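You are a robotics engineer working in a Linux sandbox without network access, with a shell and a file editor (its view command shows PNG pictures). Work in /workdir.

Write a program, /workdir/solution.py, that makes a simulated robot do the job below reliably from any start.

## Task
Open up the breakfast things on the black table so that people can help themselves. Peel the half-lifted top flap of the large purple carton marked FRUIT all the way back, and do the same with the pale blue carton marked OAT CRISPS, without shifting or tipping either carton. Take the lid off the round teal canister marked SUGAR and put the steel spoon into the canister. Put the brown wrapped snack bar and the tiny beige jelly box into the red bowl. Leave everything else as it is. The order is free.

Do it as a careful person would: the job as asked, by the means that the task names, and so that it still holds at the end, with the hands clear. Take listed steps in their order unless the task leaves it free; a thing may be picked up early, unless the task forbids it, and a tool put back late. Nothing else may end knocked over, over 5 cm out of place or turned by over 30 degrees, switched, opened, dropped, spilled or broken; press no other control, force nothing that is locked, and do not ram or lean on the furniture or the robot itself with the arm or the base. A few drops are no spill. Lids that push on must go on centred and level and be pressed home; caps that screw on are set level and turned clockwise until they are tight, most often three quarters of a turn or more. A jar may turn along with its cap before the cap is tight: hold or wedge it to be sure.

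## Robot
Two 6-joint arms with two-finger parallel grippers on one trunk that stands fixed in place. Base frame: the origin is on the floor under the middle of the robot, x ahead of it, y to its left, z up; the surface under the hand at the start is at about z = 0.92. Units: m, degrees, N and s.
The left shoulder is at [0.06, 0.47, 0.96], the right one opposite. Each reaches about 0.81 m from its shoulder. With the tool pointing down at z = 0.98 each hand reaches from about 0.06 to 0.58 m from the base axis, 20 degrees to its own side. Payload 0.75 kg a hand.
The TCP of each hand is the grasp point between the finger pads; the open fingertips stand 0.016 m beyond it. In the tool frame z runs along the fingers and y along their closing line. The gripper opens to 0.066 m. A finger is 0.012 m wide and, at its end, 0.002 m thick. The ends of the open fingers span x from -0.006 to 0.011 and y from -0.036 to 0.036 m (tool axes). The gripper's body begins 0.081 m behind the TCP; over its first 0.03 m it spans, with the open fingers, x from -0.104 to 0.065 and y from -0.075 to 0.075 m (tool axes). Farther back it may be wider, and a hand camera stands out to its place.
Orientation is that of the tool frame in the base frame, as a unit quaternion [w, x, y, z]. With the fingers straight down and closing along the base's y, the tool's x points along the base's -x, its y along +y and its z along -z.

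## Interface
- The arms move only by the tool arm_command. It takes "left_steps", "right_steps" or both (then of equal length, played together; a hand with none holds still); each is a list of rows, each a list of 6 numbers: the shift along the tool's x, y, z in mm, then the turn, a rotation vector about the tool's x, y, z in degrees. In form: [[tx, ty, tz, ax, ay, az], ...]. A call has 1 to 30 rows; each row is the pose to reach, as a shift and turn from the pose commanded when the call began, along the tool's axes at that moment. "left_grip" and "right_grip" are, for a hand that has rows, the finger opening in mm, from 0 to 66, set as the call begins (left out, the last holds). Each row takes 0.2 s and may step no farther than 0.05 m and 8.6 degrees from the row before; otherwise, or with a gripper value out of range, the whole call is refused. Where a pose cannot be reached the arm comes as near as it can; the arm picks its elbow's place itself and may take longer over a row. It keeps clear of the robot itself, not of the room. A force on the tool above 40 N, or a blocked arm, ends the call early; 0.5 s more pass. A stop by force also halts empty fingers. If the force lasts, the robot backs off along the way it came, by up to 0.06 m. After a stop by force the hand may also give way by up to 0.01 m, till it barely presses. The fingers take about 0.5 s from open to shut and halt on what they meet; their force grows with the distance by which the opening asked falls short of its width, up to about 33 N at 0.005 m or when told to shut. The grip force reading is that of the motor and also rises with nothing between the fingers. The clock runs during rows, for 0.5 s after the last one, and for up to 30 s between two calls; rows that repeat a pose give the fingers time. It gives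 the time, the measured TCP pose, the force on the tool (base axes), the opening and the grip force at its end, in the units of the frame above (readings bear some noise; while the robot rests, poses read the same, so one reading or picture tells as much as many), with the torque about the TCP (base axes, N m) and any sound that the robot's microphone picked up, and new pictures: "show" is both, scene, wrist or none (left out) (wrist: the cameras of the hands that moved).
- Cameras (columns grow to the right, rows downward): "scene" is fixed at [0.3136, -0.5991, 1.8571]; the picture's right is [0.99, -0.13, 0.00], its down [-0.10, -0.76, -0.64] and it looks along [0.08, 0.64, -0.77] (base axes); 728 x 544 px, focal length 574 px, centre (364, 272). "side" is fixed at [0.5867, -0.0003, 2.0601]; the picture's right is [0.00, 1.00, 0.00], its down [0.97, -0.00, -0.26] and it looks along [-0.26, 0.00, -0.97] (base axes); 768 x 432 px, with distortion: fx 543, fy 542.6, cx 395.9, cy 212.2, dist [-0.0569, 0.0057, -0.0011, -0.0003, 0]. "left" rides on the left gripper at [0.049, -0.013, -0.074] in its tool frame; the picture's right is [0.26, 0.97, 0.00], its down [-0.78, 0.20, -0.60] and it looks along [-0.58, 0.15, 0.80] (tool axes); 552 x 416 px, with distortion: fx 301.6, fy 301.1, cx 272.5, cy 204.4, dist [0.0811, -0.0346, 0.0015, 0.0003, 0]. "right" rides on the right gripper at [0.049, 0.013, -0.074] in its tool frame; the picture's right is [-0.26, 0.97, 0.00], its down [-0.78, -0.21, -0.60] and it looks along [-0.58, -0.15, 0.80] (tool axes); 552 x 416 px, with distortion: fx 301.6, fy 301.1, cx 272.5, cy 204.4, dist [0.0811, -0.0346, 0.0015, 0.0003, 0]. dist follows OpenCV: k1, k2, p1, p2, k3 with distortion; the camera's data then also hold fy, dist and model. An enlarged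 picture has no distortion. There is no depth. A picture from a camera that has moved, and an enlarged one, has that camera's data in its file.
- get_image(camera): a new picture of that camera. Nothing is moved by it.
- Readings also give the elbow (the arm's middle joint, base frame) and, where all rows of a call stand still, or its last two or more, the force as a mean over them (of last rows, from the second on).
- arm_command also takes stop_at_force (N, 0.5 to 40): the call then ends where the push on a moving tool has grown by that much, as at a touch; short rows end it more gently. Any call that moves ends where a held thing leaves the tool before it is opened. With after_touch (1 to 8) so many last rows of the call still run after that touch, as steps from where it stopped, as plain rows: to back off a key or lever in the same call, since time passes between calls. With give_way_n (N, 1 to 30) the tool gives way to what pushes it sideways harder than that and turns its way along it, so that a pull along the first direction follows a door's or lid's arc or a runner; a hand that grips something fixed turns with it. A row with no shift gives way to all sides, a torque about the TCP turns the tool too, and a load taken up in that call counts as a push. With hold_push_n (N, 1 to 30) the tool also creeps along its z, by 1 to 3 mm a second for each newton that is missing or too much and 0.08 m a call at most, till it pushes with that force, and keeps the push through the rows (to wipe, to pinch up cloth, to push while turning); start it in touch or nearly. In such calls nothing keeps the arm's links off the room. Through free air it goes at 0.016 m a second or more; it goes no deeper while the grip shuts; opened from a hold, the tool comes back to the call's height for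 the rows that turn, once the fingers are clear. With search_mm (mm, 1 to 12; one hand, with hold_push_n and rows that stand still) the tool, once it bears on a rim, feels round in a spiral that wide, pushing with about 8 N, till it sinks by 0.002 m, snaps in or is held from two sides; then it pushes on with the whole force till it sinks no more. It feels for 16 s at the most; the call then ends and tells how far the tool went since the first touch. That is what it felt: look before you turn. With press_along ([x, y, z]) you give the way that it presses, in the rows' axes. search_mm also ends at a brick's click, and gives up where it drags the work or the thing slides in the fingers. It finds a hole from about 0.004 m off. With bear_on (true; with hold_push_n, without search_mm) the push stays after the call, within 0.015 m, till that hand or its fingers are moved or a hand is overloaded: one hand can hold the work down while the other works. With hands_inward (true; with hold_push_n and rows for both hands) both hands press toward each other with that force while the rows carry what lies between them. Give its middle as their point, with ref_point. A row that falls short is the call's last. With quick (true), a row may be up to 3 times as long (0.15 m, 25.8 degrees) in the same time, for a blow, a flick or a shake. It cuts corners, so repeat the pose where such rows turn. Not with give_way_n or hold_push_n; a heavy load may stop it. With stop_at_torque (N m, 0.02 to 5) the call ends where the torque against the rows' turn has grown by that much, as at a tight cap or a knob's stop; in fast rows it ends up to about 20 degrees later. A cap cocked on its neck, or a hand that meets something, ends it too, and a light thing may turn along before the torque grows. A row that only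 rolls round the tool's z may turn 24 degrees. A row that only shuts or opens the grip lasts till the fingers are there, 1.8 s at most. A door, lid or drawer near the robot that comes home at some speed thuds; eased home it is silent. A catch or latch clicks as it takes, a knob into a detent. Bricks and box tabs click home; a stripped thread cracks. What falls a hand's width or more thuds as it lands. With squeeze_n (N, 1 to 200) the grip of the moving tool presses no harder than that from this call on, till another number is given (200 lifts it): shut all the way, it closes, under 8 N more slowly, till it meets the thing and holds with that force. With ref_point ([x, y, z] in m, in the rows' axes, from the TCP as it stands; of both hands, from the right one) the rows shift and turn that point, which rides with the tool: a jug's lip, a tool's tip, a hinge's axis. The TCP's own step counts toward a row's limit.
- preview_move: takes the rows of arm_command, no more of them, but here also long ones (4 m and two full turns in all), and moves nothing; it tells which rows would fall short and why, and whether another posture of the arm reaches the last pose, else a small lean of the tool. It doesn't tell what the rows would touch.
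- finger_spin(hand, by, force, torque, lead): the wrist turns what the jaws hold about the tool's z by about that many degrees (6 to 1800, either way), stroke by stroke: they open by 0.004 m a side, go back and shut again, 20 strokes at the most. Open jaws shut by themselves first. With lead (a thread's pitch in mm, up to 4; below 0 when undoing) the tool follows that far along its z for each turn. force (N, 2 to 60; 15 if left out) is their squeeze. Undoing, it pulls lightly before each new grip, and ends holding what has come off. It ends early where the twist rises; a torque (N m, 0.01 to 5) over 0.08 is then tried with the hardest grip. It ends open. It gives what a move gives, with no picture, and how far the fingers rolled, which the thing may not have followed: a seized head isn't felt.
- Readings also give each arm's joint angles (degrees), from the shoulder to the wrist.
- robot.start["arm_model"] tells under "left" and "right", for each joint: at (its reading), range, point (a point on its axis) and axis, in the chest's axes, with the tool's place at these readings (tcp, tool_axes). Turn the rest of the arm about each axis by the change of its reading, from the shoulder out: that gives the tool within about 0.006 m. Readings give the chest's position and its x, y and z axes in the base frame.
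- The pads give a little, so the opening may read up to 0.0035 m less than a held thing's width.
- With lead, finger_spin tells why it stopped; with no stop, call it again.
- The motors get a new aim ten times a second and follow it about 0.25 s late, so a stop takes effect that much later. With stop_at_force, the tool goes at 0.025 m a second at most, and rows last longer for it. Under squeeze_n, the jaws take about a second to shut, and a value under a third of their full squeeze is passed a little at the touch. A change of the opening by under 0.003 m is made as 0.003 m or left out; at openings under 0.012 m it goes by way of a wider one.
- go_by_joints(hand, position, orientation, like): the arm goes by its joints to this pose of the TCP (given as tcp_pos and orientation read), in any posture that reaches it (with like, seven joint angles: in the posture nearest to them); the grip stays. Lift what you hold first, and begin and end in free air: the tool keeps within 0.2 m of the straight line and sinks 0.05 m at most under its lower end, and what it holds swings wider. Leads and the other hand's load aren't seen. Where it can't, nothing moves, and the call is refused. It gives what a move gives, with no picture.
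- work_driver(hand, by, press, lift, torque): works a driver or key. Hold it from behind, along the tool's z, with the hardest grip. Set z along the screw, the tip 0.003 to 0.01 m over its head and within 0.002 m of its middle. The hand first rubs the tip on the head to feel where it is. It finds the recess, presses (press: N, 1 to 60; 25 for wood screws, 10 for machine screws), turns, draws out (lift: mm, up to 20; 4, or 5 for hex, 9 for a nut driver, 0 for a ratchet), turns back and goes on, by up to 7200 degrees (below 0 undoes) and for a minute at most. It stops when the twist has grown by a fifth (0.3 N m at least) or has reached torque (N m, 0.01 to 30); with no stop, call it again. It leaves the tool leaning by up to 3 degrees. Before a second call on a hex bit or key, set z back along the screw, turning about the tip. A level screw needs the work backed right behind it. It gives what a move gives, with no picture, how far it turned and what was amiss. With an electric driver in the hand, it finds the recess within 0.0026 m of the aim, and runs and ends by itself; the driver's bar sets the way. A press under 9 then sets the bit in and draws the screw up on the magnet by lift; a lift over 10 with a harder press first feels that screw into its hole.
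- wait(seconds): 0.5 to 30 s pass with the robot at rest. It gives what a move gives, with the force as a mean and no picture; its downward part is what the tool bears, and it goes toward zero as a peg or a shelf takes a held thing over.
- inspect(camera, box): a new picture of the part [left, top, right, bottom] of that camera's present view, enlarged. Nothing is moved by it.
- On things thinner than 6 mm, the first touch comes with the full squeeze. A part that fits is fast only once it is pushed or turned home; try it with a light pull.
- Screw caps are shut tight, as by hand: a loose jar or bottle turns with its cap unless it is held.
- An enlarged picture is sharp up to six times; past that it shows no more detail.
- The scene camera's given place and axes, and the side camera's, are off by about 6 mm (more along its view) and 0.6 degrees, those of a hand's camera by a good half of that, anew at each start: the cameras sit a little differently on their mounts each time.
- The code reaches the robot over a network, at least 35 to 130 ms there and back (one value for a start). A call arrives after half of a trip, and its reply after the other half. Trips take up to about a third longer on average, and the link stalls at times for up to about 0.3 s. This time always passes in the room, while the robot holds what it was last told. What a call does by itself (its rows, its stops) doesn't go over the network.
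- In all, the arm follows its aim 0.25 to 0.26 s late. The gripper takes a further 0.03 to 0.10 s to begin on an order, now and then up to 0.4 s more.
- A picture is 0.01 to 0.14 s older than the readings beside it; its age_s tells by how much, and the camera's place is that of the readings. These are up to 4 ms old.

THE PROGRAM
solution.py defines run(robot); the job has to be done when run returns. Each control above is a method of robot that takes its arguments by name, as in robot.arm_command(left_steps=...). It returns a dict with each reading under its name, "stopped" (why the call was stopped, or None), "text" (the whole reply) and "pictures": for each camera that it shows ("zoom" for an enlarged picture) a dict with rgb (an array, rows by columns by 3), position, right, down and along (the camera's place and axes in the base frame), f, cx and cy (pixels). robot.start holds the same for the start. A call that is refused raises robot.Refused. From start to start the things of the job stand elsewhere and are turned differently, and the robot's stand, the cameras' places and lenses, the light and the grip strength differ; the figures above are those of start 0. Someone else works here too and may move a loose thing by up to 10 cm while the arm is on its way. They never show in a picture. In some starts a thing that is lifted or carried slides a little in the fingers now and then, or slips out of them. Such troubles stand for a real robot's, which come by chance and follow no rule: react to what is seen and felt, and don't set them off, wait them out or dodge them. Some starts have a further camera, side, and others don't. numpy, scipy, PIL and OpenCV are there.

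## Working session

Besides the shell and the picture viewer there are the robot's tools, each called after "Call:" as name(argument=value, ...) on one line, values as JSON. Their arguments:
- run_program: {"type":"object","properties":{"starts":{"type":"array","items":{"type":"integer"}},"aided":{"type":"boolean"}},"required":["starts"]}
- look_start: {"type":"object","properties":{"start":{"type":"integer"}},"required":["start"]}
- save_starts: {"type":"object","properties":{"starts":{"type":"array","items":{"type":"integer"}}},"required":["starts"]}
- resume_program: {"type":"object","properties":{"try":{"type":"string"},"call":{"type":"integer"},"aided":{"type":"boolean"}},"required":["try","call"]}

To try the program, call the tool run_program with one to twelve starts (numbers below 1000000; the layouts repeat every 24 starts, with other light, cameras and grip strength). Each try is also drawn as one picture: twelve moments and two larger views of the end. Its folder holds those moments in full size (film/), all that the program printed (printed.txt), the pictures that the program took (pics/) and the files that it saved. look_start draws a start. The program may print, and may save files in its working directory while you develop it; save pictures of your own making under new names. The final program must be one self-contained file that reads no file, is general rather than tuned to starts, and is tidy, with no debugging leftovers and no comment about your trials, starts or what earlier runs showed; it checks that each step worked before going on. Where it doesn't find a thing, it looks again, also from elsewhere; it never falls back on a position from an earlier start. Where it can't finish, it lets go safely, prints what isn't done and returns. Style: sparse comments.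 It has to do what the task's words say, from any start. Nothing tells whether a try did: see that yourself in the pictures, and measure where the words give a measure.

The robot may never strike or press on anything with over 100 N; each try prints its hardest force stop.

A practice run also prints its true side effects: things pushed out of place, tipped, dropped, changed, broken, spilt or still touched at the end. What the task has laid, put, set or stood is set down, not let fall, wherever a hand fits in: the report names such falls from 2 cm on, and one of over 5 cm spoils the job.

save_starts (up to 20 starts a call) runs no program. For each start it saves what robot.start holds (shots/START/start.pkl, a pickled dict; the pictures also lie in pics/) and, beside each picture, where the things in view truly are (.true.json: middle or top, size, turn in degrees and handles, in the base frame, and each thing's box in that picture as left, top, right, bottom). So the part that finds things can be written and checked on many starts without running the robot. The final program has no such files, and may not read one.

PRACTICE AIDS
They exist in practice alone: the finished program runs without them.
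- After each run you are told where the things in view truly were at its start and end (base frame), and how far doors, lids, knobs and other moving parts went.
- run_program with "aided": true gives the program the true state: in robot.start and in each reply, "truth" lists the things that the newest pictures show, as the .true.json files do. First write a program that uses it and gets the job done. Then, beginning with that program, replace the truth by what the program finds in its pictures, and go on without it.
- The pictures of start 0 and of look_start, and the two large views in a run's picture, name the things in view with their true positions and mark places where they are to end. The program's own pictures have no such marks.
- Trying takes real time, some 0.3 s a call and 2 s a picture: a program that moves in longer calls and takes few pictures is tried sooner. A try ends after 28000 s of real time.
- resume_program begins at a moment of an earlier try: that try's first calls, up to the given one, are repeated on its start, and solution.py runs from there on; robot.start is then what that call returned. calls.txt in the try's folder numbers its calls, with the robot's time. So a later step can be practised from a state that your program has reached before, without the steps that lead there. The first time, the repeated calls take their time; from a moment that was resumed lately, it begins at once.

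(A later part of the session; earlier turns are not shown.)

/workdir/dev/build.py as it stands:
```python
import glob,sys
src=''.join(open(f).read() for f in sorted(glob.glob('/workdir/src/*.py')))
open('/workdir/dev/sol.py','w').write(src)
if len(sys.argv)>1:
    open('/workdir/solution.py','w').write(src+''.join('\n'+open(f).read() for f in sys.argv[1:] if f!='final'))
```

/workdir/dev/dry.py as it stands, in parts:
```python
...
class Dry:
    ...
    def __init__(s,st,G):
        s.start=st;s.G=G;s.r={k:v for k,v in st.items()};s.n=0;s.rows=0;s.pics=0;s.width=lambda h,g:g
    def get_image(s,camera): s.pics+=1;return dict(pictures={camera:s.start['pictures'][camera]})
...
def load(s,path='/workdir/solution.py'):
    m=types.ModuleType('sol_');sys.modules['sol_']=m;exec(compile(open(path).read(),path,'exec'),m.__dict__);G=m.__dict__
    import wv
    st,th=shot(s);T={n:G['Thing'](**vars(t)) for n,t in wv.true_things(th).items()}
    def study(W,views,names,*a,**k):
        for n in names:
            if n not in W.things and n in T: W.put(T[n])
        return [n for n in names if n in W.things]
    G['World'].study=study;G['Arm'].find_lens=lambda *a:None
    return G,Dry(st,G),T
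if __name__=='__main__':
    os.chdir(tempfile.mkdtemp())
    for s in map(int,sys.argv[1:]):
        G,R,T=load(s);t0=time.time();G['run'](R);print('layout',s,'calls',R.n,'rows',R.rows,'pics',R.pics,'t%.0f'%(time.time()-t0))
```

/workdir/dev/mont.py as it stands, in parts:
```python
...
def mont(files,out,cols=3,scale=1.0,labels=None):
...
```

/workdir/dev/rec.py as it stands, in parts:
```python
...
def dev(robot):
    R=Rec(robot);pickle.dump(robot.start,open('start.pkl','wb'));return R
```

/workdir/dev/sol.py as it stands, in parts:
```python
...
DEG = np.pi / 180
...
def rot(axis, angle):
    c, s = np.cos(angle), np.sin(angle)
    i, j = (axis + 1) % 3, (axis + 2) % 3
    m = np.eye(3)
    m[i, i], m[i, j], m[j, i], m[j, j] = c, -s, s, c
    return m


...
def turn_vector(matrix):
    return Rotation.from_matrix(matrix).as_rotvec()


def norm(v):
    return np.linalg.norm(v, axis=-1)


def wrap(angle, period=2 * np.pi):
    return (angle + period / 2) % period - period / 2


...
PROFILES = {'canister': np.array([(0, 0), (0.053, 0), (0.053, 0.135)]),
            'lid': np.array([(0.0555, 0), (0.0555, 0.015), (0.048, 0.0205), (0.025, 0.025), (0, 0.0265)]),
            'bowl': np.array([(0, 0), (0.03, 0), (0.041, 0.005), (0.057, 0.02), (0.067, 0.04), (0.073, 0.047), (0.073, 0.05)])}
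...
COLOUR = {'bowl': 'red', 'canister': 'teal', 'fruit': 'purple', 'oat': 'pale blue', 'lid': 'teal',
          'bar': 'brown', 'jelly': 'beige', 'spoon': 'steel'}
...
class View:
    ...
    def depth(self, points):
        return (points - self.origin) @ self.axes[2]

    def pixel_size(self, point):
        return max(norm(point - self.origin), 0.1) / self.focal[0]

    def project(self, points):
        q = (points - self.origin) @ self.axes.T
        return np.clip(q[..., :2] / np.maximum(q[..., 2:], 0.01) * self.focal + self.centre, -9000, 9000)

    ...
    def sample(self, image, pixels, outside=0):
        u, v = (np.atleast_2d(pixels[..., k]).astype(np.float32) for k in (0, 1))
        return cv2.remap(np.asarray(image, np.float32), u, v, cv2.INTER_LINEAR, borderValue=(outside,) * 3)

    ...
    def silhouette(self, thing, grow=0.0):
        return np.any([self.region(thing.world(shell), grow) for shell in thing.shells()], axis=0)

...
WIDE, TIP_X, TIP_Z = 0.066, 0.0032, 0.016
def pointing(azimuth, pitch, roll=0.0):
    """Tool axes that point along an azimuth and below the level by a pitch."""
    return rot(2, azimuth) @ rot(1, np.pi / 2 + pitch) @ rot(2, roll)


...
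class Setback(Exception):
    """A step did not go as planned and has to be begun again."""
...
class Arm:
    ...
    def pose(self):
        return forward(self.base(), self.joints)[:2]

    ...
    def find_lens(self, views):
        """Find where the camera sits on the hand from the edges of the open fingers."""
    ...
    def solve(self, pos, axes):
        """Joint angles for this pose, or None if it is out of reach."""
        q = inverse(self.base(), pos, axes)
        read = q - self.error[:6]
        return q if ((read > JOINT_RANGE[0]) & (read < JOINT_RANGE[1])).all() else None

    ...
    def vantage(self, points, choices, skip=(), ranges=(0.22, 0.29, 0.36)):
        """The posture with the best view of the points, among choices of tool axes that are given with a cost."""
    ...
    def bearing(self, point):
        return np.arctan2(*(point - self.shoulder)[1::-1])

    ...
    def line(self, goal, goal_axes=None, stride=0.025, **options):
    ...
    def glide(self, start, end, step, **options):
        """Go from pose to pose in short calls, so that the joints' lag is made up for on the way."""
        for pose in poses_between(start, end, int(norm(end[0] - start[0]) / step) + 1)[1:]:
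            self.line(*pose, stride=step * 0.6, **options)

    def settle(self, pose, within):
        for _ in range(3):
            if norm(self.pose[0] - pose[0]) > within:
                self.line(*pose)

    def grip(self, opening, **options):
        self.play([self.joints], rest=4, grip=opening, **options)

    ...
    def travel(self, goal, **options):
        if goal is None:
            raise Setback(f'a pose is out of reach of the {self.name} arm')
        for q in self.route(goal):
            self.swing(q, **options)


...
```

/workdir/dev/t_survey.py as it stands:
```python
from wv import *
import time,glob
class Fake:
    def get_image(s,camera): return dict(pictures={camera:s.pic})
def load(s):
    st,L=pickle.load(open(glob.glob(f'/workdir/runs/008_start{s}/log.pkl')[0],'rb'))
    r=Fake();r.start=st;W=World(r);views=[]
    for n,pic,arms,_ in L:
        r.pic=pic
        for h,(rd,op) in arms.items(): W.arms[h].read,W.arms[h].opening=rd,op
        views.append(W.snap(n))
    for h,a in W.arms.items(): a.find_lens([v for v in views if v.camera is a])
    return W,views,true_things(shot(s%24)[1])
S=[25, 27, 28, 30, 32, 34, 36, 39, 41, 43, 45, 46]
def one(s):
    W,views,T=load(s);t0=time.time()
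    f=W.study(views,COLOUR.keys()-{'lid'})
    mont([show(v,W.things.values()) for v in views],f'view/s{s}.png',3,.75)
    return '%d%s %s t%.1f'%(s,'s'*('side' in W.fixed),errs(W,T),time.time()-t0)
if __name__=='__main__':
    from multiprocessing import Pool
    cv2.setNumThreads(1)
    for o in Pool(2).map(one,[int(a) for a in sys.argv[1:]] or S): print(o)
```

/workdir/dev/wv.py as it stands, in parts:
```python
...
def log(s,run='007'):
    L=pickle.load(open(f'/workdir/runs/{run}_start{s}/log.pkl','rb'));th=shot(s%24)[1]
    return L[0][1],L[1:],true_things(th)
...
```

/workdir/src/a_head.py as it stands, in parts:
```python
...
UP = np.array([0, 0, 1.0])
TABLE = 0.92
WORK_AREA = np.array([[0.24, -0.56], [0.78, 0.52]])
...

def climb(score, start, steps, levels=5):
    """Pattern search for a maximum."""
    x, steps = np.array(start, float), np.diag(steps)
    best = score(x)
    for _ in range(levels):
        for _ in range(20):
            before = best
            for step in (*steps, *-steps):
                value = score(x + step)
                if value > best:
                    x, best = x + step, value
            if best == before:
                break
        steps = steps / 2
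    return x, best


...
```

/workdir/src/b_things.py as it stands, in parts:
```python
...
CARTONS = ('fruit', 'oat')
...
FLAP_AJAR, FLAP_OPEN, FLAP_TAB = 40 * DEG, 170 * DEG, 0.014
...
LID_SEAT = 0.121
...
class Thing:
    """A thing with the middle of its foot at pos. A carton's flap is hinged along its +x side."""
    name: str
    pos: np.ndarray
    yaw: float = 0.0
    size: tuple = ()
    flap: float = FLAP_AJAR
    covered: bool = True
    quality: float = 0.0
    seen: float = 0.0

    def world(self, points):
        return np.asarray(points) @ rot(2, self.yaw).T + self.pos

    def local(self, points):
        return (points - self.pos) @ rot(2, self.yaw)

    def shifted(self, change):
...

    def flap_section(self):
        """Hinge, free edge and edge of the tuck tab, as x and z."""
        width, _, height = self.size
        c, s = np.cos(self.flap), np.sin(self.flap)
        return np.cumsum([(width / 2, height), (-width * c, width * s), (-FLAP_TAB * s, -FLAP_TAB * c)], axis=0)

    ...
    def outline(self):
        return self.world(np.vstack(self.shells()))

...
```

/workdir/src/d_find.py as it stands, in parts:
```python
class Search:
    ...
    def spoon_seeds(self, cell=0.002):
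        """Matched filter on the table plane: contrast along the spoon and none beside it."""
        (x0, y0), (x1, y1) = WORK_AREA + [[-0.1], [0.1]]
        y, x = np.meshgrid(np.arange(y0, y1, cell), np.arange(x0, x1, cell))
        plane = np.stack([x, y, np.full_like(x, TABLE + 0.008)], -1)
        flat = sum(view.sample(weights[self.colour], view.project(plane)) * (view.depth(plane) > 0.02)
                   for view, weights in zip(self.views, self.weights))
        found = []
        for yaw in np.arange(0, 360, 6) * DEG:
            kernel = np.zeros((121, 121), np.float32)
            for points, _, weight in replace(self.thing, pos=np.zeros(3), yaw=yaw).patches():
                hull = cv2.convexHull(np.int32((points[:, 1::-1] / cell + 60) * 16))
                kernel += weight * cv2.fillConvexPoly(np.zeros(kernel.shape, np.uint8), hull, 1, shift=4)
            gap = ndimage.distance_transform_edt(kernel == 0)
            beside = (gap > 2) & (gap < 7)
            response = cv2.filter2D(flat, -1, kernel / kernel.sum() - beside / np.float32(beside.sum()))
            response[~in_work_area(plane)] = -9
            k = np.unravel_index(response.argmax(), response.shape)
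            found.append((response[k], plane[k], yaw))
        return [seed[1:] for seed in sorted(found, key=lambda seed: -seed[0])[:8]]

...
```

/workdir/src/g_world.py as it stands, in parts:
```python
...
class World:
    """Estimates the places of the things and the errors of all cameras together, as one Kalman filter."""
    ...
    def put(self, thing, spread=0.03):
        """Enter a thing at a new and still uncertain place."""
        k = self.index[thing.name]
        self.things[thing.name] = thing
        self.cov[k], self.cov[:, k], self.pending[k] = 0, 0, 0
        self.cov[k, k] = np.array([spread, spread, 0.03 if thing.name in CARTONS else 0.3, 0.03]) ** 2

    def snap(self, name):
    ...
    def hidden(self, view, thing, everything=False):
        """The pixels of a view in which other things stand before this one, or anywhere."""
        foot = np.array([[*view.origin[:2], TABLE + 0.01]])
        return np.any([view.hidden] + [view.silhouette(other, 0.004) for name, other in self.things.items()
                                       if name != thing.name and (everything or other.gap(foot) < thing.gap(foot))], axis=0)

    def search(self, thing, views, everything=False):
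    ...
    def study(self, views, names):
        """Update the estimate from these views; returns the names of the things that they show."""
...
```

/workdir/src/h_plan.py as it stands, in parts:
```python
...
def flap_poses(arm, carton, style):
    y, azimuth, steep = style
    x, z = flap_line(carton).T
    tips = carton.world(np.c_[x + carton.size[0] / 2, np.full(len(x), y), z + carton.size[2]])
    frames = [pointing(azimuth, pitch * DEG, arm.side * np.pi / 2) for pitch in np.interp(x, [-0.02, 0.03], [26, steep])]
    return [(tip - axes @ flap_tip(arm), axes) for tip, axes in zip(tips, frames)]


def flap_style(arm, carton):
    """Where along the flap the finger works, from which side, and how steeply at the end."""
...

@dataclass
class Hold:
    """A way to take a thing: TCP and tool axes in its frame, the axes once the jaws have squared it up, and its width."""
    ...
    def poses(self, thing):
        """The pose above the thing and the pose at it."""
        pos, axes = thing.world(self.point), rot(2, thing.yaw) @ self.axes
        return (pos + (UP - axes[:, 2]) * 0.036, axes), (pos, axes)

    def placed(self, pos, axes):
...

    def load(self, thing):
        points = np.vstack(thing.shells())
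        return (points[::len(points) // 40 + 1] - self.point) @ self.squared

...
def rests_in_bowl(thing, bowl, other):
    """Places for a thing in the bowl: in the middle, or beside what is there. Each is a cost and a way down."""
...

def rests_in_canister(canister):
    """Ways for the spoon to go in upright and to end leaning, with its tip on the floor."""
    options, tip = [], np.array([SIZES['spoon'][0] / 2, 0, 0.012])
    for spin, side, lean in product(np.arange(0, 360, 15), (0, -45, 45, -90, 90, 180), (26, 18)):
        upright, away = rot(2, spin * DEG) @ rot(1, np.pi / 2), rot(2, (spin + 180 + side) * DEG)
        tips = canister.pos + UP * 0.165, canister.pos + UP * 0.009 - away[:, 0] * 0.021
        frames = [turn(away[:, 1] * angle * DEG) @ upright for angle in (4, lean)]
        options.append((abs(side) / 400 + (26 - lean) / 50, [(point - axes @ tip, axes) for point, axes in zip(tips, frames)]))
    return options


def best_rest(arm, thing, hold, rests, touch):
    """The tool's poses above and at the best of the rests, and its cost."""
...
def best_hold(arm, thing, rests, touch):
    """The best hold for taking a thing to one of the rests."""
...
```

View /workdir/view/m.png

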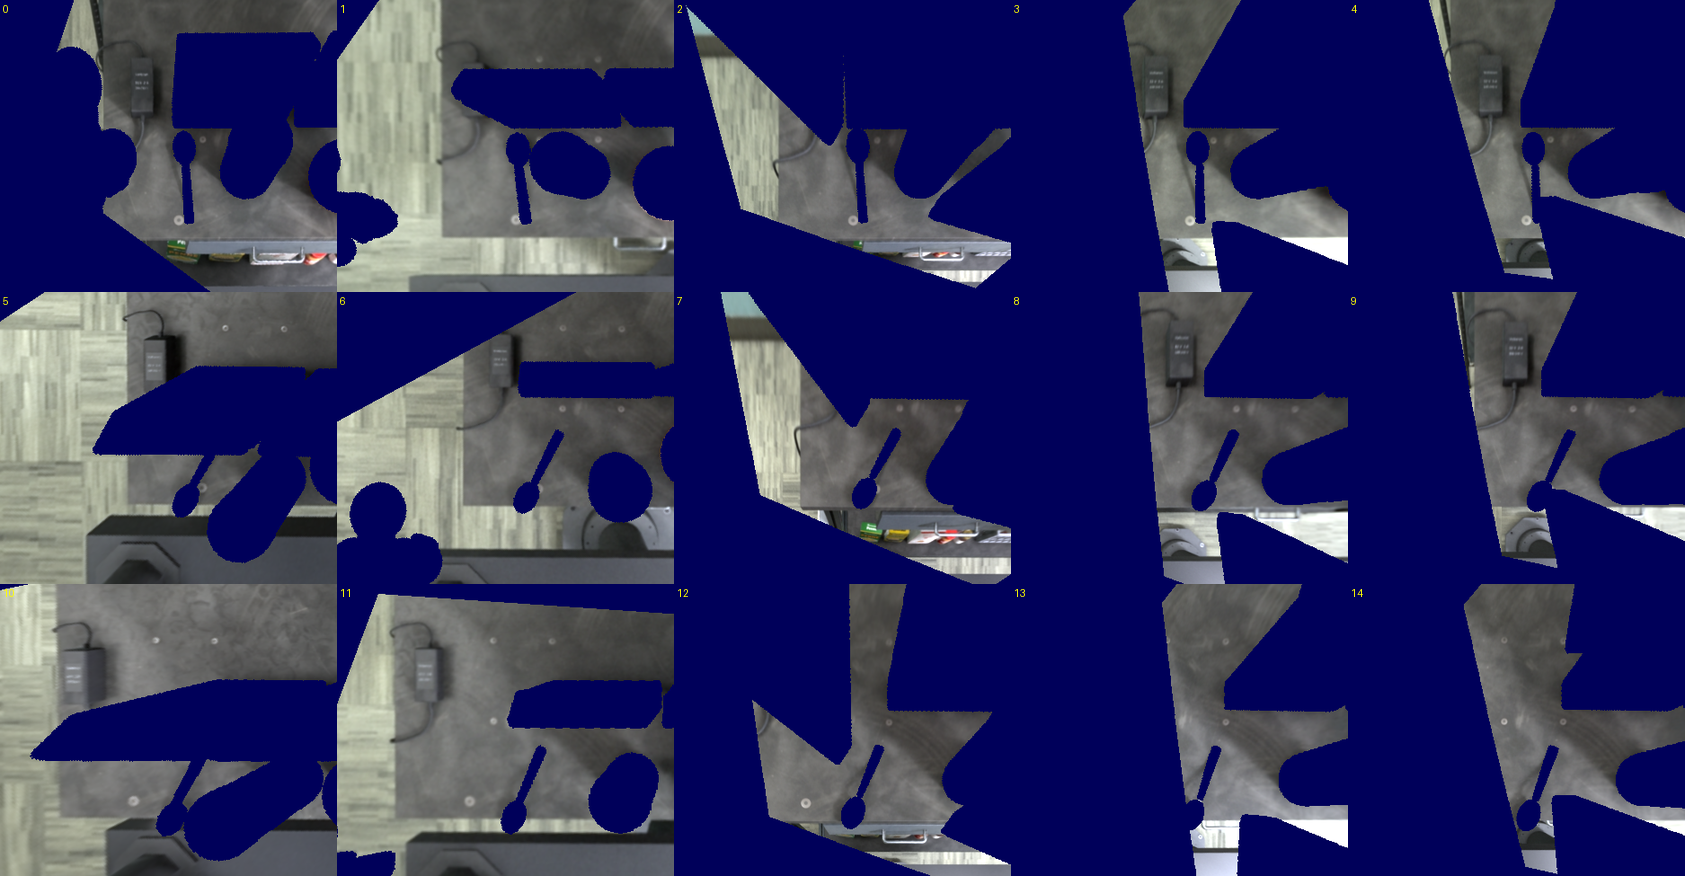

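```bash
cd /workdir; python3 - <<'E'
import re
p='src/g_world.py';s=open(p).read()
s+='''
    def free_room(self, views, cell=0.002):
        """Points on the table's plane and how far the views show bare table around each."""
        plane = table_grid(cell, 0.15)
        votes = 0
        for view in views:
            pixels = view.project(plane)
            hidden = np.any([view.hidden] + [view.silhouette(thing, 0.004) for thing in self.things.values()], axis=0)
            shown = (view.sample(hidden, pixels, 1) < 0.1) & (view.depth(plane) > 0.02)
            light = ndimage.grey_opening(np.log(view.sample(view.balanced.mean(2), pixels, 1) + 0.3), 9)
            rough = ndimage.gaussian_gradient_magnitude(light, 1.5) / cell > 12
            plain = ndimage.median_filter(view.sample(view.masks['bare'], pixels) > 0.5, 9)
            votes += np.where(plain & ~rough, 1, -2) * ndimage.binary_erosion(shown, iterations=4) / view.pixel_size(plane.mean((0, 1)))
        return plane, ndimage.distance_transform_edt(np.pad(votes > 0, 1))[1:-1, 1:-1] * cell
'''
open(p,'w').write(s)
p='src/a_head.py';s=open(p).read()
s=s.replace('''def climb(''','''def table_grid(cell, margin):
    (x0, y0), (x1, y1) = WORK_AREA + [[-margin], [margin]]
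    y, x = np.meshgrid(np.arange(y0, y1, cell), np.arange(x0, x1, cell))
    return np.stack([x, y, np.full_like(x, TABLE)], -1)


def climb(''')
open(p,'w').write(s)
p='src/d_find.py';s=open(p).read()
s=s.replace('''        (x0, y0), (x1, y1) = WORK_AREA + [[-0.1], [0.1]]
        y, x = np.meshgrid(np.arange(y0, y1, cell), np.arange(x0, x1, cell))
        plane = np.stack([x, y, np.full_like(x, TABLE + 0.008)], -1)
''','''        plane = table_grid(cell, 0.1) + UP * 0.008
''')
open(p,'w').write(s)
E
cat > dev/t_free.py <<'E'
from t_survey import *
def one(s):
    W,views,T=load(s);W.study(views,COLOUR.keys()-{'lid'})
    use=[v for v in views if v.camera.name in sys.argv[1].split(',')]
    t0=time.time();plane,room=W.free_room(use);t=time.time()-t0
    ref=[v for v in views if v.camera.name in('side',)] or views[:1]
    v=ref[0];im=np.clip(v.sample(v.balanced,v.project(plane))*90,0,255)
    im[room==0]=im[room==0]*.6+[90,0,0];im[room>.056]=im[room>.056]*.6+[0,60,0];im[room>.07]+=[0,50,0]
    return np.uint8(np.clip(im,0,255))[::-1,::-1][50:-30,:430]
if __name__=='__main__':
    from multiprocessing import Pool
    cv2.setNumThreads(1)
    mont(Pool(2).map(one,S),'view/m.png',4,1,[str(s) for s in S])
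E
python3 dev/build.py; OMP_NUM_THREADS=1 python3 dev/t_free.py scene,left
```

```text
(no output)
```

View /workdir/view/m.png

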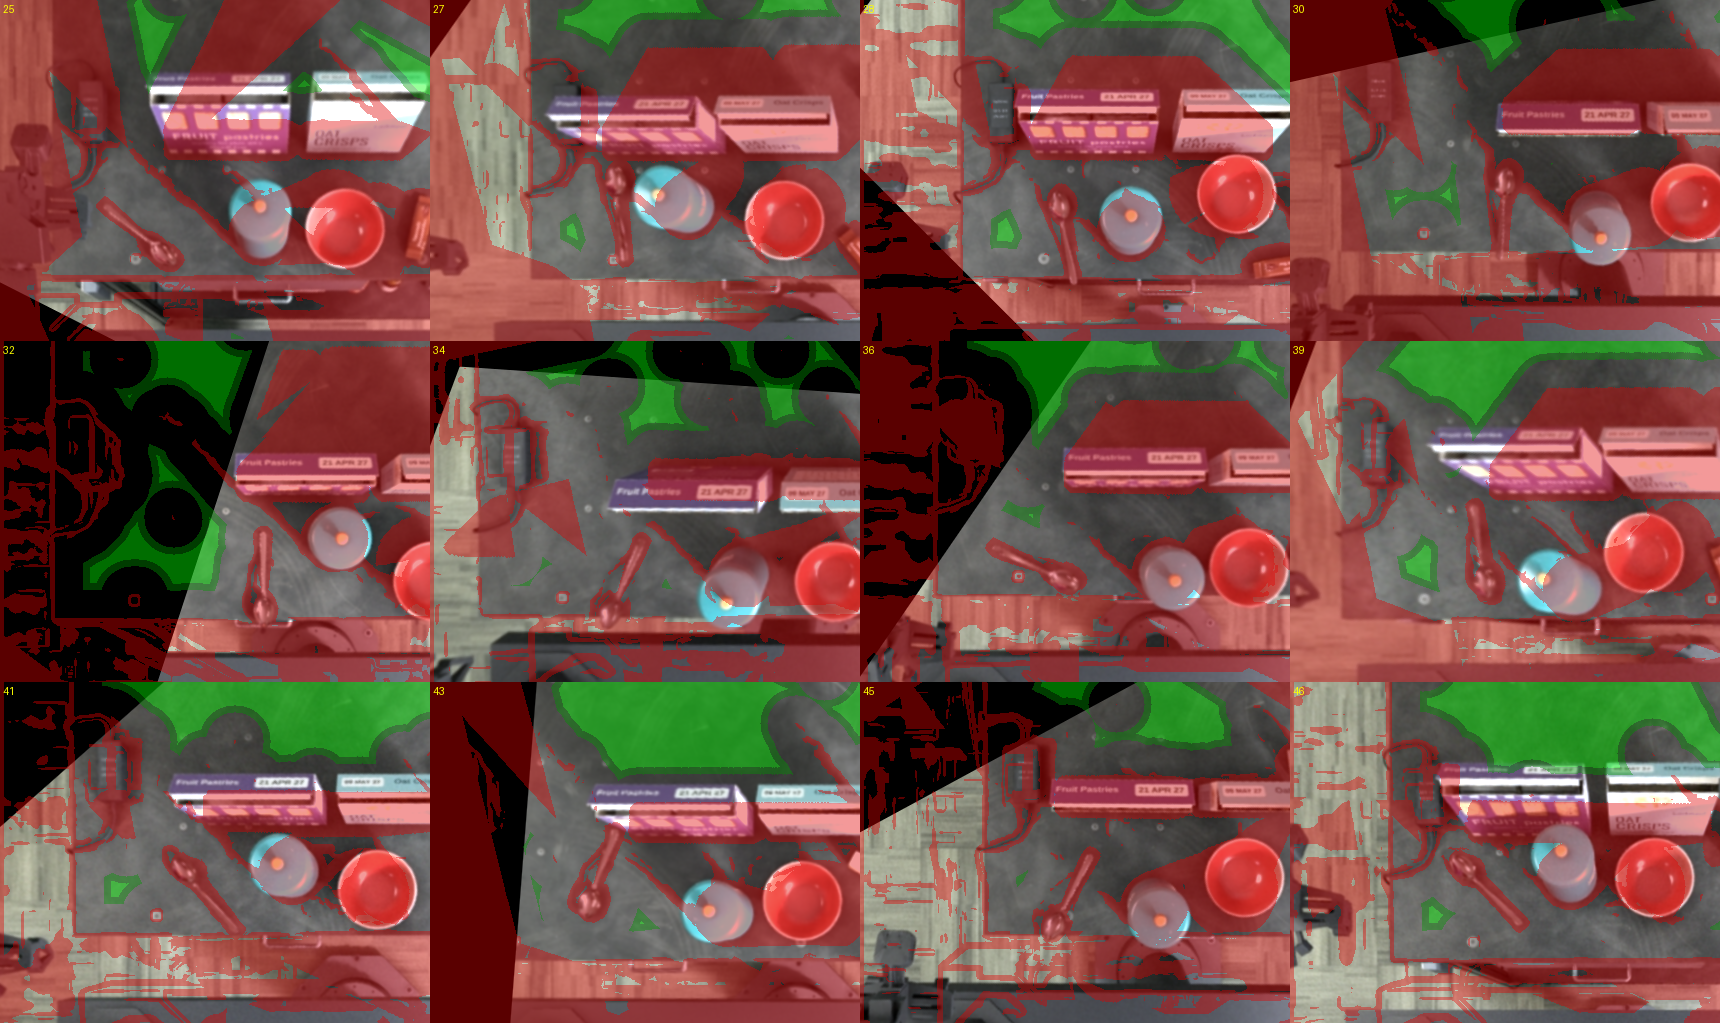

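```bash
cd /workdir; cat > dev/t_free2.py <<'E'
from t_survey import *
def one(s):
    W,views,T=load(s);W.study(views,COLOUR.keys()-{'lid'})
    pickle.dump(({n:t for n,t in W.things.items()},[(v.camera.name,v.origin,v.axes) for v in views]),open(f'/tmp/sv{s}.pkl','wb'))
    plane=table_grid(.002,.15);out=[]
    for v in views:
        if v.camera.name=='right': continue
        px=v.project(plane);hid=np.any([v.hidden]+[v.silhouette(t,.004) for t in W.things.values()],0)
        shown=(v.sample(hid,px,1)<.1)&(v.depth(plane)>.02)
        im=cv2.blur(v.sample(v.balanced,px),(7,7));L=np.log(im+.05)
        x,y=plane[...,0],plane[...,1]
        edge={25:.57,27:.47,28:.47,30:.57,32:.57,34:.57,36:.52,39:.57,41:.52,43:.67,45:.42,46:.47}[s]
        tab=shown&(x>.34)&(x<.52)&(y>0)&(y<edge-.03);fl=shown&(x>.3)&(x<.6)&(y>edge+.02)
        g=L[...,1]-L[...,2];val=im.max(2)
        f=lambda m:'%.2f..%.2f v%.1f..%.1f'%(*np.percentile(g[m],[3,97]),*np.percentile(val[m],[3,97])) if m.sum()>200 else '-'
        if fl.sum()>200: out.append('%s T %s F %s'%(v.camera.name[:2],f(tab),f(fl)))
    return '%d '%s+' | '.join(out)
if __name__=='__main__':
    from multiprocessing import Pool
    cv2.setNumThreads(1)
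    for o in Pool(2).map(one,S): print(o)
E
OMP_NUM_THREADS=1 python3 dev/t_free2.py
```

```text
25 
27 si T -0.00..0.04 v0.5..1.3 F 0.11..0.14 v1.6..2.1 | le T -0.03..0.02 v0.5..1.2 F 0.11..0.13 v1.5..1.9
28 sc T -0.01..0.01 v0.8..1.5 F 0.10..0.12 v1.9..2.4 | si T -0.01..0.03 v0.6..1.3 F 0.08..0.11 v1.5..2.1 | le T -0.02..0.02 v0.6..1.1 F 0.11..0.12 v1.6..2.0
30 si T 0.00..0.05 v0.6..1.2 F 0.10..0.13 v1.3..1.7
32 sc T -0.01..0.03 v0.9..1.3 F 0.12..0.14 v1.7..2.1
34 sc T -0.01..0.02 v0.9..1.3 F 0.11..0.13 v1.4..1.8 | si T -0.00..0.04 v0.7..1.3 F 0.11..0.14 v1.5..2.1
36 sc T -0.01..0.01 v0.9..1.6 F 0.10..0.12 v1.8..2.3
39 sc T -0.03..0.02 v0.6..1.3 F 0.09..0.11 v1.0..1.8 | si T -0.01..0.03 v0.7..1.5 F 0.11..0.14 v1.6..2.0
41 sc T 0.00..0.03 v0.7..1.3 F 0.12..0.14 v1.5..2.1 | si T -0.01..0.03 v0.6..1.4 F 0.11..0.14 v1.5..2.1
43 
45 sc T -0.01..0.03 v0.6..1.2 F 0.10..0.13 v1.4..2.1 | si T -0.00..0.03 v0.6..1.2 F 0.10..0.13 v1.4..2.0 | le T 0.00..0.04 v0.6..1.2 F 0.10..0.13 v1.6..2.2
46 sc T -0.02..0.02 v0.6..1.4 F 0.09..0.11 v1.8..2.4 | si T -0.00..0.04 v0.4..1.3 F 0.11..0.13 v1.5..1.9 | le T -0.02..0.03 v0.5..1.3 F 0.10..0.12 v1.7..2.1
```

```bash
cd /workdir; python3 - <<'E'
p='src/g_world.py';s=open(p).read()
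s=s[:s.index('    def free_room')]+'''    def clutter(self, views, radius, cell=0.002):
        """Points on the table's plane, and the share of a disc around each that does not look like bare table."""
        plane = table_grid(cell, 0.15)
        total, weights = 0.2, 1
        for view in views:
            pixels = view.project(plane)
            hidden = np.any([view.hidden] + [view.silhouette(thing, 0.004) for thing in self.things.values()], axis=0)
            shown = ndimage.binary_erosion((view.sample(hidden, pixels, 1) < 0.1) & (view.depth(plane) > 0.02), iterations=4)
            colour = np.log(view.sample(view.balanced, pixels) + 0.05)
            light = ndimage.grey_opening(colour.mean(2), 11)
            tint = norm(cv2.blur(colour - colour.mean(2, keepdims=True), (7, 7)))
            rough = ndimage.gaussian_gradient_magnitude(light, 1.5) / cell
            odd = np.clip(np.max([tint / 0.03 - 1.3, rough / 40 - 0.2, light / 0.2 - 3], axis=0), 0, 1)
            weight = shown * 0.02 / view.pixel_size(plane.mean((0, 1)))
            total, weights = total + weight * odd, weights + weight
        disc = cv2.getStructuringElement(cv2.MORPH_ELLIPSE, (2 * int(radius / cell) + 1,) * 2)
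        return plane[::5, ::5].reshape(-1, 3), cv2.filter2D(total / weights, -1, disc / disc.sum())[::5, ::5].ravel()
'''
open(p,'w').write(s)
p='src/h_plan.py';s=open(p).read()
s=s.replace('''def rests_in_canister(''','''def spots_for_lid(things, points, clutter):
    """The best few places for the lid on the table, each with a cost."""
    radius, canister = PROFILES['lid'][0, 0], things['canister']
    cost = 25 * clutter + norm((points - canister.pos)[:, :2]) + 9 * (points[:, 0] > things['fruit'].pos[0])
    for name, thing in things.items():
        if name != 'lid':
            plenty = 0.05 if name in ('spoon', 'bowl') else 0.03
            gap = np.min([thing.gap(points + UP * height) for height in (0.005, 0.045)], axis=0) - radius
            cost += 2 * np.clip(1 - gap / plenty, 0, 2) ** 2 + 99 * (gap < 0.008)
    spots = []
    for k in np.argsort(cost)[:200]:
        if cost[k] < 9 and all(norm(points[k] - spot) > 0.025 for _, spot in spots):
            spots.append((cost[k], points[k]))
    return spots[:6]


def rests_on_table(spots):
    return [(cost, [(spot + UP * 0.06, rot(2, yaw)), (spot, rot(2, yaw))])
            for (cost, spot), yaw in product(spots, np.arange(0, 360, 20) * DEG)]


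def rests_in_canister(''')
open(p,'w').write(s)
E
cat > dev/t_free.py <<'E'
from t_survey import *
def one(s):
    W,views,T=load(s);W.study(views,COLOUR.keys()-{'lid'})
    ref=[v for v in views if v.camera.name in('side',)] or views[:1]
    v=ref[0];plane=table_grid(.002,.15);im=np.uint8(np.clip(v.sample(v.balanced,v.project(plane))*90,0,255));o=str(s)
    for cams,col in(('scene,left,side',(0,255,0)),('scene,left',(255,255,0))):
        use=[v for v in views if v.camera.name in cams.split(',')]
        t0=time.time();P,c=W.clutter(use,.066);sp=spots_for_lid(W.things,P,c);o+=' %.2f'%sp[0][0]
        for k,(cost,p) in enumerate(sp):
            u=(p-plane[0,0])/.002;cv2.circle(im,(int(u[1]),int(u[0])),28 if k==0 else 2,col,1)
    return im[::-1,::-1][110:-30,:400].copy(),o
if __name__=='__main__':
    from multiprocessing import Pool
    cv2.setNumThreads(1)
    r=Pool(2).map(one,S);mont([a for a,_ in r],'view/m.png',4,1,[b for _,b in r])
E
python3 dev/build.py; OMP_NUM_THREADS=1 python3 dev/t_free.py
```

```text
(no output)
```

View /workdir/view/m.png

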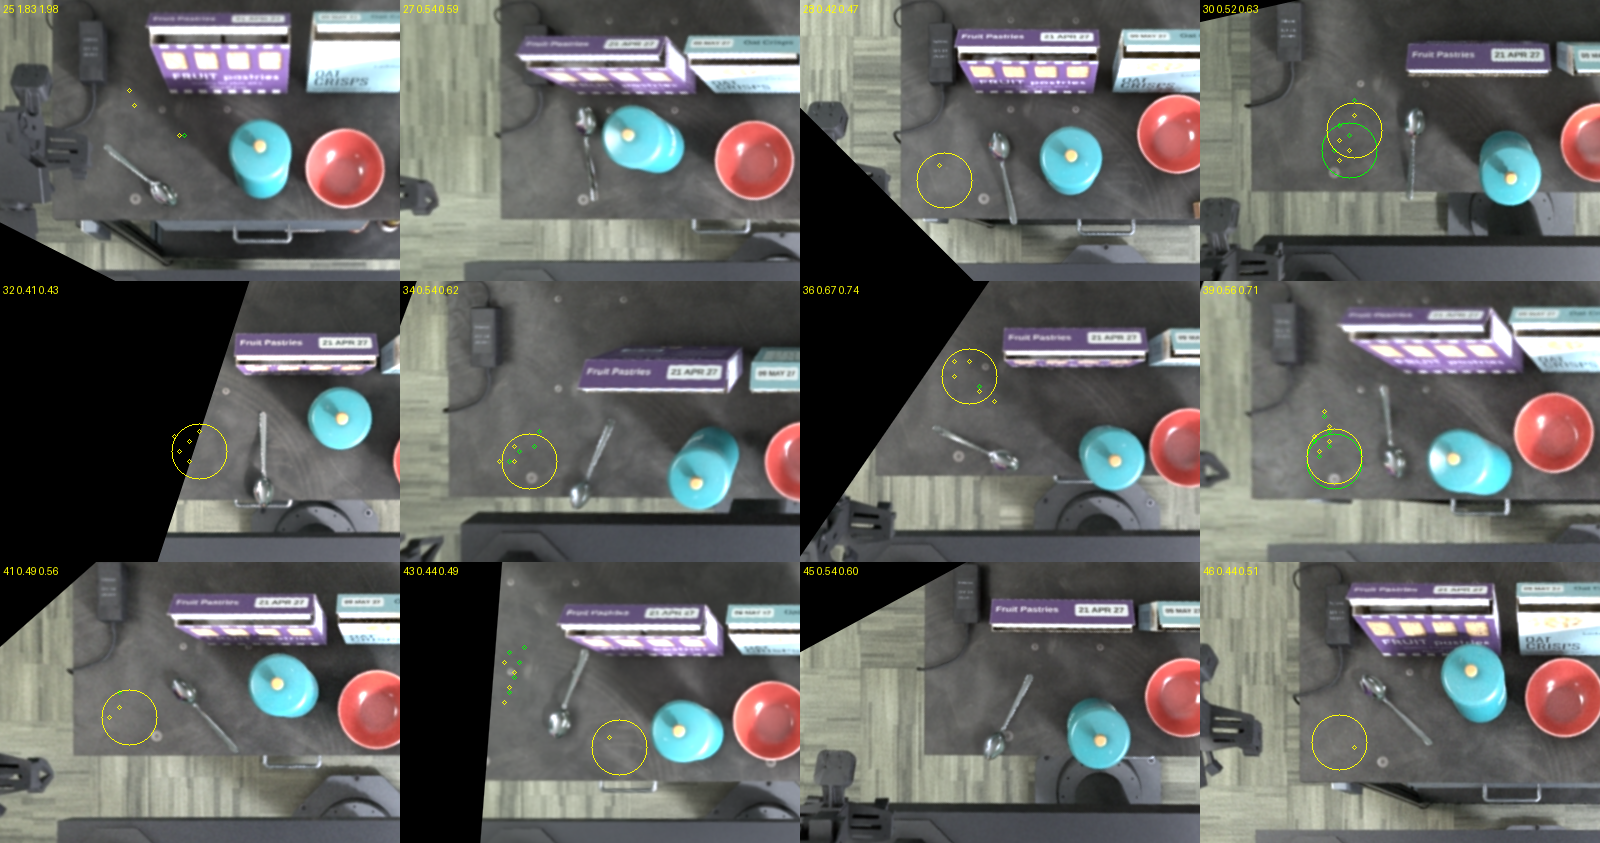

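```bash
cd /workdir; python3 - <<'E'
p='src/h_plan.py';s=open(p).read()
s=s.replace('''def spots_for_lid(things, points, clutter):
    """The best few places for the lid on the table, each with a cost."""
    radius, canister = PROFILES['lid'][0, 0], things['canister']
    cost = 25 * clutter + norm((points - canister.pos)[:, :2]) + 9 * (points[:, 0] > things['fruit'].pos[0])
    for name, thing in things.items():''','''def spots_for_lid(arm, points, clutter):
    """The best few places for the lid on the table, each with a cost."""
    radius = PROFILES['lid'][0, 0]
    cost = 25 * clutter + norm(points - arm.things['canister'].pos) + 40 * np.maximum(0, norm(points - arm.shoulder) - 0.5)
    for name, thing in arm.things.items():''')
open(p,'w').write(s)
E
sed -i 's/spots_for_lid(W.things,/spots_for_lid(W.arms["left"],/' dev/t_free.py
python3 dev/build.py; OMP_NUM_THREADS=1 python3 dev/t_free.py
```

```text
(no output)
```

View /workdir/view/m.png

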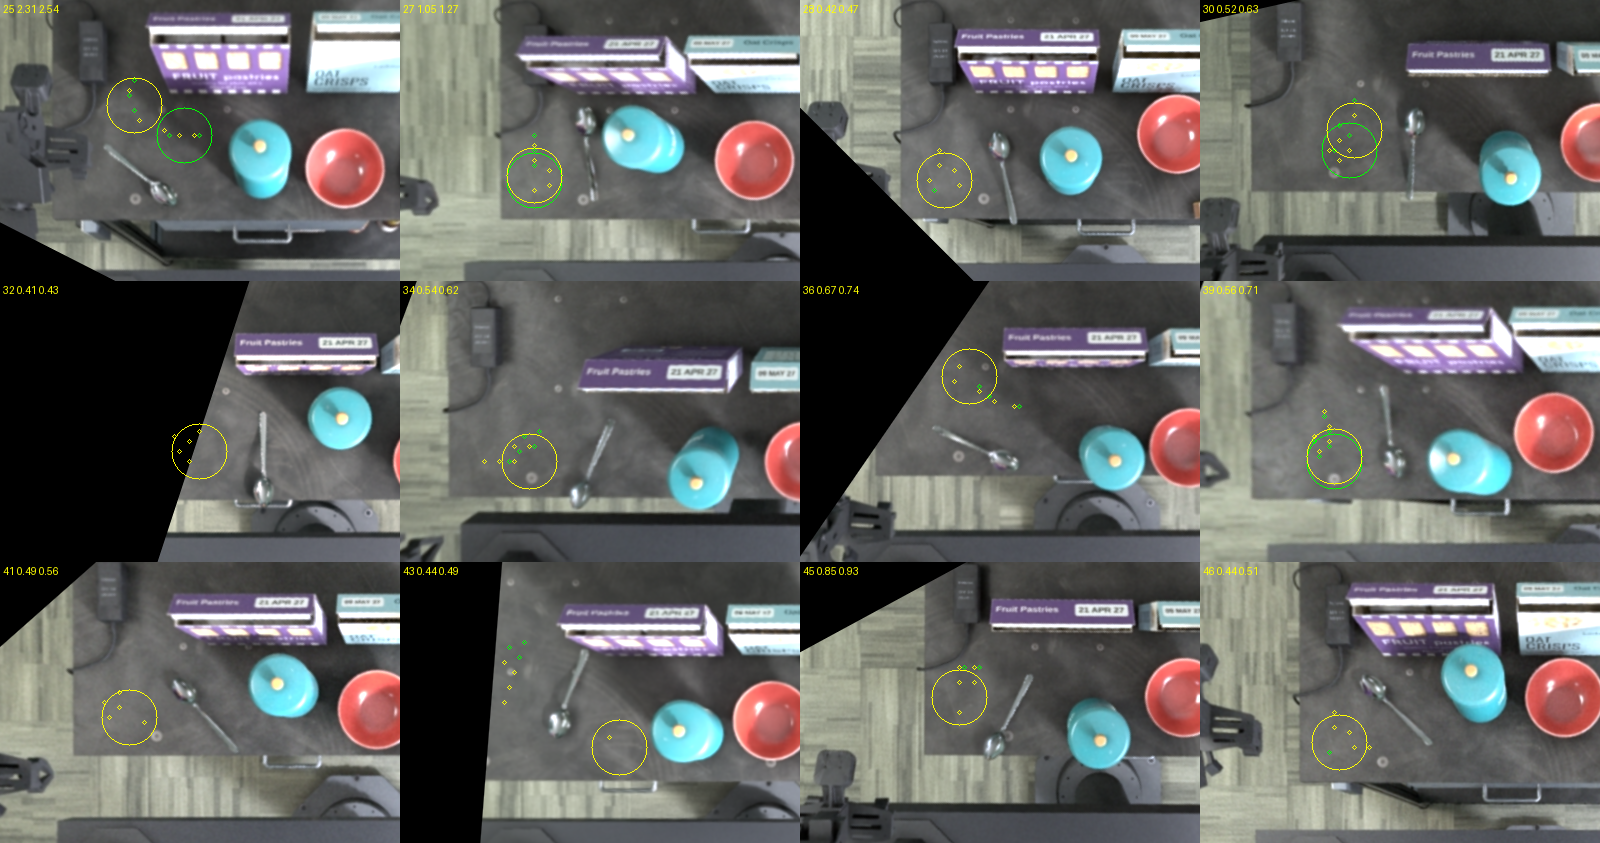

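```bash
cd /workdir
python3 - <<'E'
p='src/b_things.py';s=open(p).read()
s=s.replace("""    covered: bool = True
""","""    covered: bool = True
    inside: str = ''
""")
s=s.replace("""    def flap_section(self):""","""    def near(self, other):
        return norm(self.pos - other.pos) < 0.012 and abs(wrap(self.yaw - other.yaw)) < 10 * DEG and self.size == other.size

    def flap_section(self):""")
open(p,'w').write(s)
p='src/g_world.py';s=open(p).read()
s=s.replace("""        return np.any([view.hidden] + [view.silhouette(other, 0.004) for name, other in self.things.items()
                                       if name != thing.name and (everything or other.gap(foot) < thing.gap(foot))], axis=0)
""","""        before = [other for name, other in self.things.items() if name not in (thing.name, thing.inside)
                  and (everything or other.inside == thing.name or other.gap(foot) < thing.gap(foot))]
        return np.any([view.hidden] + [view.silhouette(other, 0.004) for other in before], axis=0)
""")
open(p,'w').write(s)
p='src/h_plan.py';s=open(p).read()
s=s.replace('''@dataclass
class Hold:''','''def backed_off(pos, axes):
    return pos + (UP - axes[:, 2]) * 0.036, axes


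@dataclass
class Hold:''')
s=s.replace('''        pos, axes = thing.world(self.point), rot(2, thing.yaw) @ self.axes
        return (pos + (UP - axes[:, 2]) * 0.036, axes), (pos, axes)
''','''        pose = thing.world(self.point), rot(2, thing.yaw) @ self.axes
        return backed_off(*pose), pose
''')
s=s.replace('''    def load(self, thing):''','''    def left(self, thing, pos, axes):
        """The thing as the tool leaves it at this pose."""
        frame = axes @ self.squared.T
        return replace(thing, pos=pos - frame @ self.point, yaw=np.arctan2(frame[1, 0], frame[0, 0]))

    def load(self, thing):''')
open(p,'w').write(s)
E
cat > src/i_job.py <<'E'


# ---------------------------------------------------------------- the job

SURVEY = [(0.21, 0.28, 1.22, -35, 80, 0), (0.32, 0.41, 1.24, -35, 70, 60), (0.36, 0.36, 1.23, 10, 75, 100)]
STEPS = {'bar': 'right', 'jelly': 'right', 'oat': 'right', 'fruit': 'left', 'lid': 'left', 'spoon': 'left'}
GOALS = {'bar': ('bowl', 'jelly'), 'jelly': ('bowl', 'bar'), 'lid': ('table',), 'spoon': ('canister',)}
SQUEEZE = {'bar': 200, 'jelly': 200, 'lid': 200, 'spoon': 200}


class Job:
    def __init__(self, robot):
        self.robot, self.world, self.done = robot, World(robot), set()
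        self.things, self.arms = self.world.things, self.world.arms

    def park(self, arm):
        if norm(arm.read - arm.home) > 0.2:
            arm.travel(arm.home + arm.error[:6], grip=WIDE)

    def survey(self, names):
        views = [self.world.snap(name) for name in self.world.fixed]
        for arm in self.arms.values():
            for x, y, z, azimuth, pitch, roll in SURVEY:
                axes = pointing(azimuth * arm.side * DEG, pitch * DEG, roll * arm.side * DEG)
                arm.travel(arm.solve(np.array([x, y * arm.side, z]), axes), grip=WIDE)
                views.append(self.world.snap(arm.name))
            arm.find_lens(views[-len(SURVEY):])
            self.park(arm)
        found = self.world.study(views, names)
        self.clutter = self.world.clutter(views, 0.066)
        return found

    def look(self, arm, name, *others):
        """Whether the thing is still where it was."""
        before = self.things[name]
        if name not in self.world.study([self.world.snap(arm.name), self.world.snap('scene')], (name, *others)):
            raise Setback(f'the {name} is not in view')
        return before.near(self.things[name])

    def view_from_above(self, arm, name, axes=None):
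        thing = self.things[name]
        choices = [(abs(pitch - 75) / 200 + abs(roll) / 1000, pointing(arm.bearing(thing.pos), pitch * DEG, roll * DEG))
                   for pitch in (50, 65, 80) for roll in range(-150, 151, 50)]
        if axes is not None:
            choices = [(norm(turn_vector(each @ axes.T)) / 5, each) for each in [axes] + [each for _, each in choices]]
        points = thing.outline()
        arm.travel(arm.vantage(points[::len(points) // 30 + 1], choices, (name, thing.inside)), grip=WIDE)

    def open_flap(self, arm, name):
        for _ in range(4):
            style = flap_style(arm, self.things[name])
            arm.travel(arm.solve(*flap_poses(arm, self.things[name], style)[0]), grip=WIDE)
            if self.look(arm, name):
                arm.glide(*flap_poses(arm, self.things[name], style)[:2], 0.012)
                if self.look(arm, name):
                    break
        else:
            raise Setback(f'the {name} carton does not stay in place')
        poses = flap_poses(arm, self.things[name], style)
        arm.settle(poses[1], 0.004)
        for start, end in zip(poses[1:], poses[2:]):
            arm.glide(start, end, 0.0055)
        self.world.snap(arm.name)
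        pos, axes = arm.pose
        arm.line(pos + UP * 0.04 - axes[:, 2] * 0.02)
        self.things[name] = replace(self.things[name], flap=FLAP_OPEN)
        arm.travel(arm.solve(*poses[0]))
        self.look(arm, name)

    def rests(self, arm, thing):
        if thing.name == 'lid':
            return rests_on_table(spots_for_lid(arm, *self.clutter))
        if thing.name == 'spoon':
            return rests_in_canister(self.things['canister'])
        other = self.things.get(GOALS[thing.name][1])
        return rests_in_bowl(thing, self.things['bowl'], other if other and other.inside else None)

    def target(self, name):
        if name == 'lid' and self.things['canister'].covered:
            return replace(self.world.models['lid'], pos=self.things['canister'].pos + UP * LID_SEAT)
        return self.things[name]

    def pick(self, arm, name):
        seen = name if name in self.things else 'canister'
        for _ in range(4):
            hold = best_hold(arm, self.target(name), self.rests(arm, self.target(name)), GOALS[name])
            if name == 'spoon':
                self.view_from_above(arm, name, hold.poses(self.target(name))[0][1])
                if not self.look(arm, seen):
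                    continue
            arm.travel(arm.solve(*hold.poses(self.target(name))[0]), grip=WIDE)
            if self.look(arm, seen):
                break
        else:
            raise Setback(f'the {name} does not stay in place')
        thing = self.target(name)
        hover, (pos, axes) = hold.poses(thing)
        arm.line(*hover, grip=hold.opening)
        arm.glide(hover, (pos + UP * 0.008, axes), 0.012)
        arm.glide((pos + UP * 0.008, axes), (pos - UP * 0.002 * (name == 'spoon'), axes), 0.004)
        arm.grip(0, squeeze_n=SQUEEZE[name])
        self.world.snap(arm.name)
        if arm.opening < 0.4 * hold.width:
            raise Setback(f'the fingers missed the {name}')
        arm.load = hold.load(thing)
        if self.things.pop(name, None) is None:
            self.things['canister'].covered = False
        arm.line(arm.pose[0] + UP * 0.022, stride=0.008)
        arm.line(*hover)
        return thing, hold

    def place(self, arm, thing, hold):
        goal = GOALS[thing.name]
        for _ in range(4):
            poses, _ = best_rest(arm, thing, hold, self.rests(arm, thing), goal)
            if poses is None:
                raise Setback(f'no way to put the {thing.name} down')
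            arm.travel(arm.solve(*poses[0]))
            if self.look(arm, goal[0] if goal[0] in self.things else 'canister'):
                break
        poses, _ = best_rest(arm, thing, hold, self.rests(arm, thing), goal)
        arm.line(*poses[0])
        arm.glide(*poses, 0.012)
        self.world.snap(arm.name)
        arm.load = None
        arm.grip(hold.width + (0.014 if 'bowl' in goal else 0.028), squeeze_n=200)
        arm.line(*backed_off(*arm.pose), stride=0.012)
        if thing.name != 'spoon':
            self.world.put(replace(hold.left(thing, *poses[1]), inside='bowl' * ('bowl' in goal)))
            self.view_from_above(arm, thing.name)
            self.look(arm, thing.name)
        else:
            arm.line(arm.pose[0] + UP * 0.04)
            self.view_from_above(arm, 'canister')
            self.look(arm, 'canister')

    def run(self):
        self.survey([name for name in COLOUR if name != 'lid'])
        for name, hand in STEPS.items():
            arm = self.arms[hand]
            try:
                for other in self.arms.values():
                    if other is not arm:
                        self.park(other)
                if name in CARTONS:
                    self.open_flap(arm, name)
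                else:
                    self.place(arm, *self.pick(arm, name))
            except (Setback, self.robot.Refused) as trouble:
                print(name, trouble)
                arm.load = None
                arm.grip(WIDE)
                arm.line(*backed_off(*arm.pose))
        for arm in self.arms.values():
            self.park(arm)


def run(robot):
    Job(robot).run()
E
cat > dev/e9.py <<'E'
def run(robot):
    Job(dev(robot)).run()
E
python3 - <<'E'
p='/workdir/dev/dry.py';s=open(p).read()
s=s.replace("s.width=lambda h,g:g","s.width=lambda h,g:g if g else .02")
s=s.replace("G['Arm'].find_lens=lambda *a:None","""G['Arm'].find_lens=lambda *a:None
    def clutter(W,views,radius):
        P=G['table_grid'](.01,.15).reshape(-1,3);b=th['camera power brick']['centre']
        return P,1.*((P[:,0]<b[0]-.335+radius)|(P[:,1]>b[1]+.085-radius)|((P[:,0]>b[0]-.07-radius)&(P[:,1]>b[1]-.03-radius)))
    G['World'].clutter=clutter""")
s=s.replace("""    for s in map(int,sys.argv[1:]):
        G,R,T=load(s);t0=time.time();G['run'](R);print('layout',s,'calls',R.n,'rows',R.rows,'pics',R.pics,'t%.0f'%(time.time()-t0))
""","""    from multiprocessing import Pool
    for o in Pool(2).imap(one,[int(a) for a in sys.argv[1:]] or range(24)): print(o,flush=True)
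""")
s=s.replace("if __name__=='__main__':","""def one(s):
    import io,contextlib,traceback
    G,R,T=load(s);t0=time.time();f=io.StringIO()
    with contextlib.redirect_stdout(f):
        try: G['run'](R)
        except Exception: print(traceback.format_exc()[-700:])
    return 'L%d calls %d rows %d pics %d t%.0f %s'%(s,R.n,R.rows,R.pics,time.time()-t0,f.getvalue().strip())
if __name__=='__main__':""")
open(p,'w').write(s)
E
python3 dev/build.py final; OMP_NUM_THREADS=1 timeout 550 python3 dev/dry.py
```

```text
L0 calls 213 rows 882 pics 56 t5 
L1 calls 211 rows 875 pics 56 t5 
L2 calls 214 rows 869 pics 56 t4 
L3 calls 214 rows 876 pics 56 t5 
L4 calls 212 rows 872 pics 56 t5 
L5 calls 212 rows 849 pics 56 t5 
L6 calls 212 rows 876 pics 56 t6 
L7 calls 176 rows 716 pics 46 t2 spoon no way to take the spoon
L8 calls 217 rows 918 pics 56 t5 
L9 calls 212 rows 907 pics 56 t3 
L10 calls 207 rows 934 pics 51 t6 jelly the fingers missed the jelly
L11 calls 215 rows 871 pics 56 t6 
L12 calls 212 rows 872 pics 56 t4 
L13 calls 214 rows 878 pics 56 t4 
L14 calls 216 rows 895 pics 56 t5 
L15 calls 215 rows 922 pics 56 t7 
L16 calls 218 rows 948 pics 56 t5 
L17 calls 206 rows 875 pics 51 t4 jelly the fingers missed the jelly
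L18 calls 217 rows 929 pics 56 t5 
L19 calls 213 rows 873 pics 56 t4 
L20 calls 204 rows 854 pics 51 t8 jelly the fingers missed the jelly
L21 calls 188 rows 793 pics 48 t5 jelly no way to take the jelly
L22 calls 216 rows 873 pics 56 t9 
L23 calls 204 rows 868 pics 51 t6 jelly the fingers missed the jelly
```

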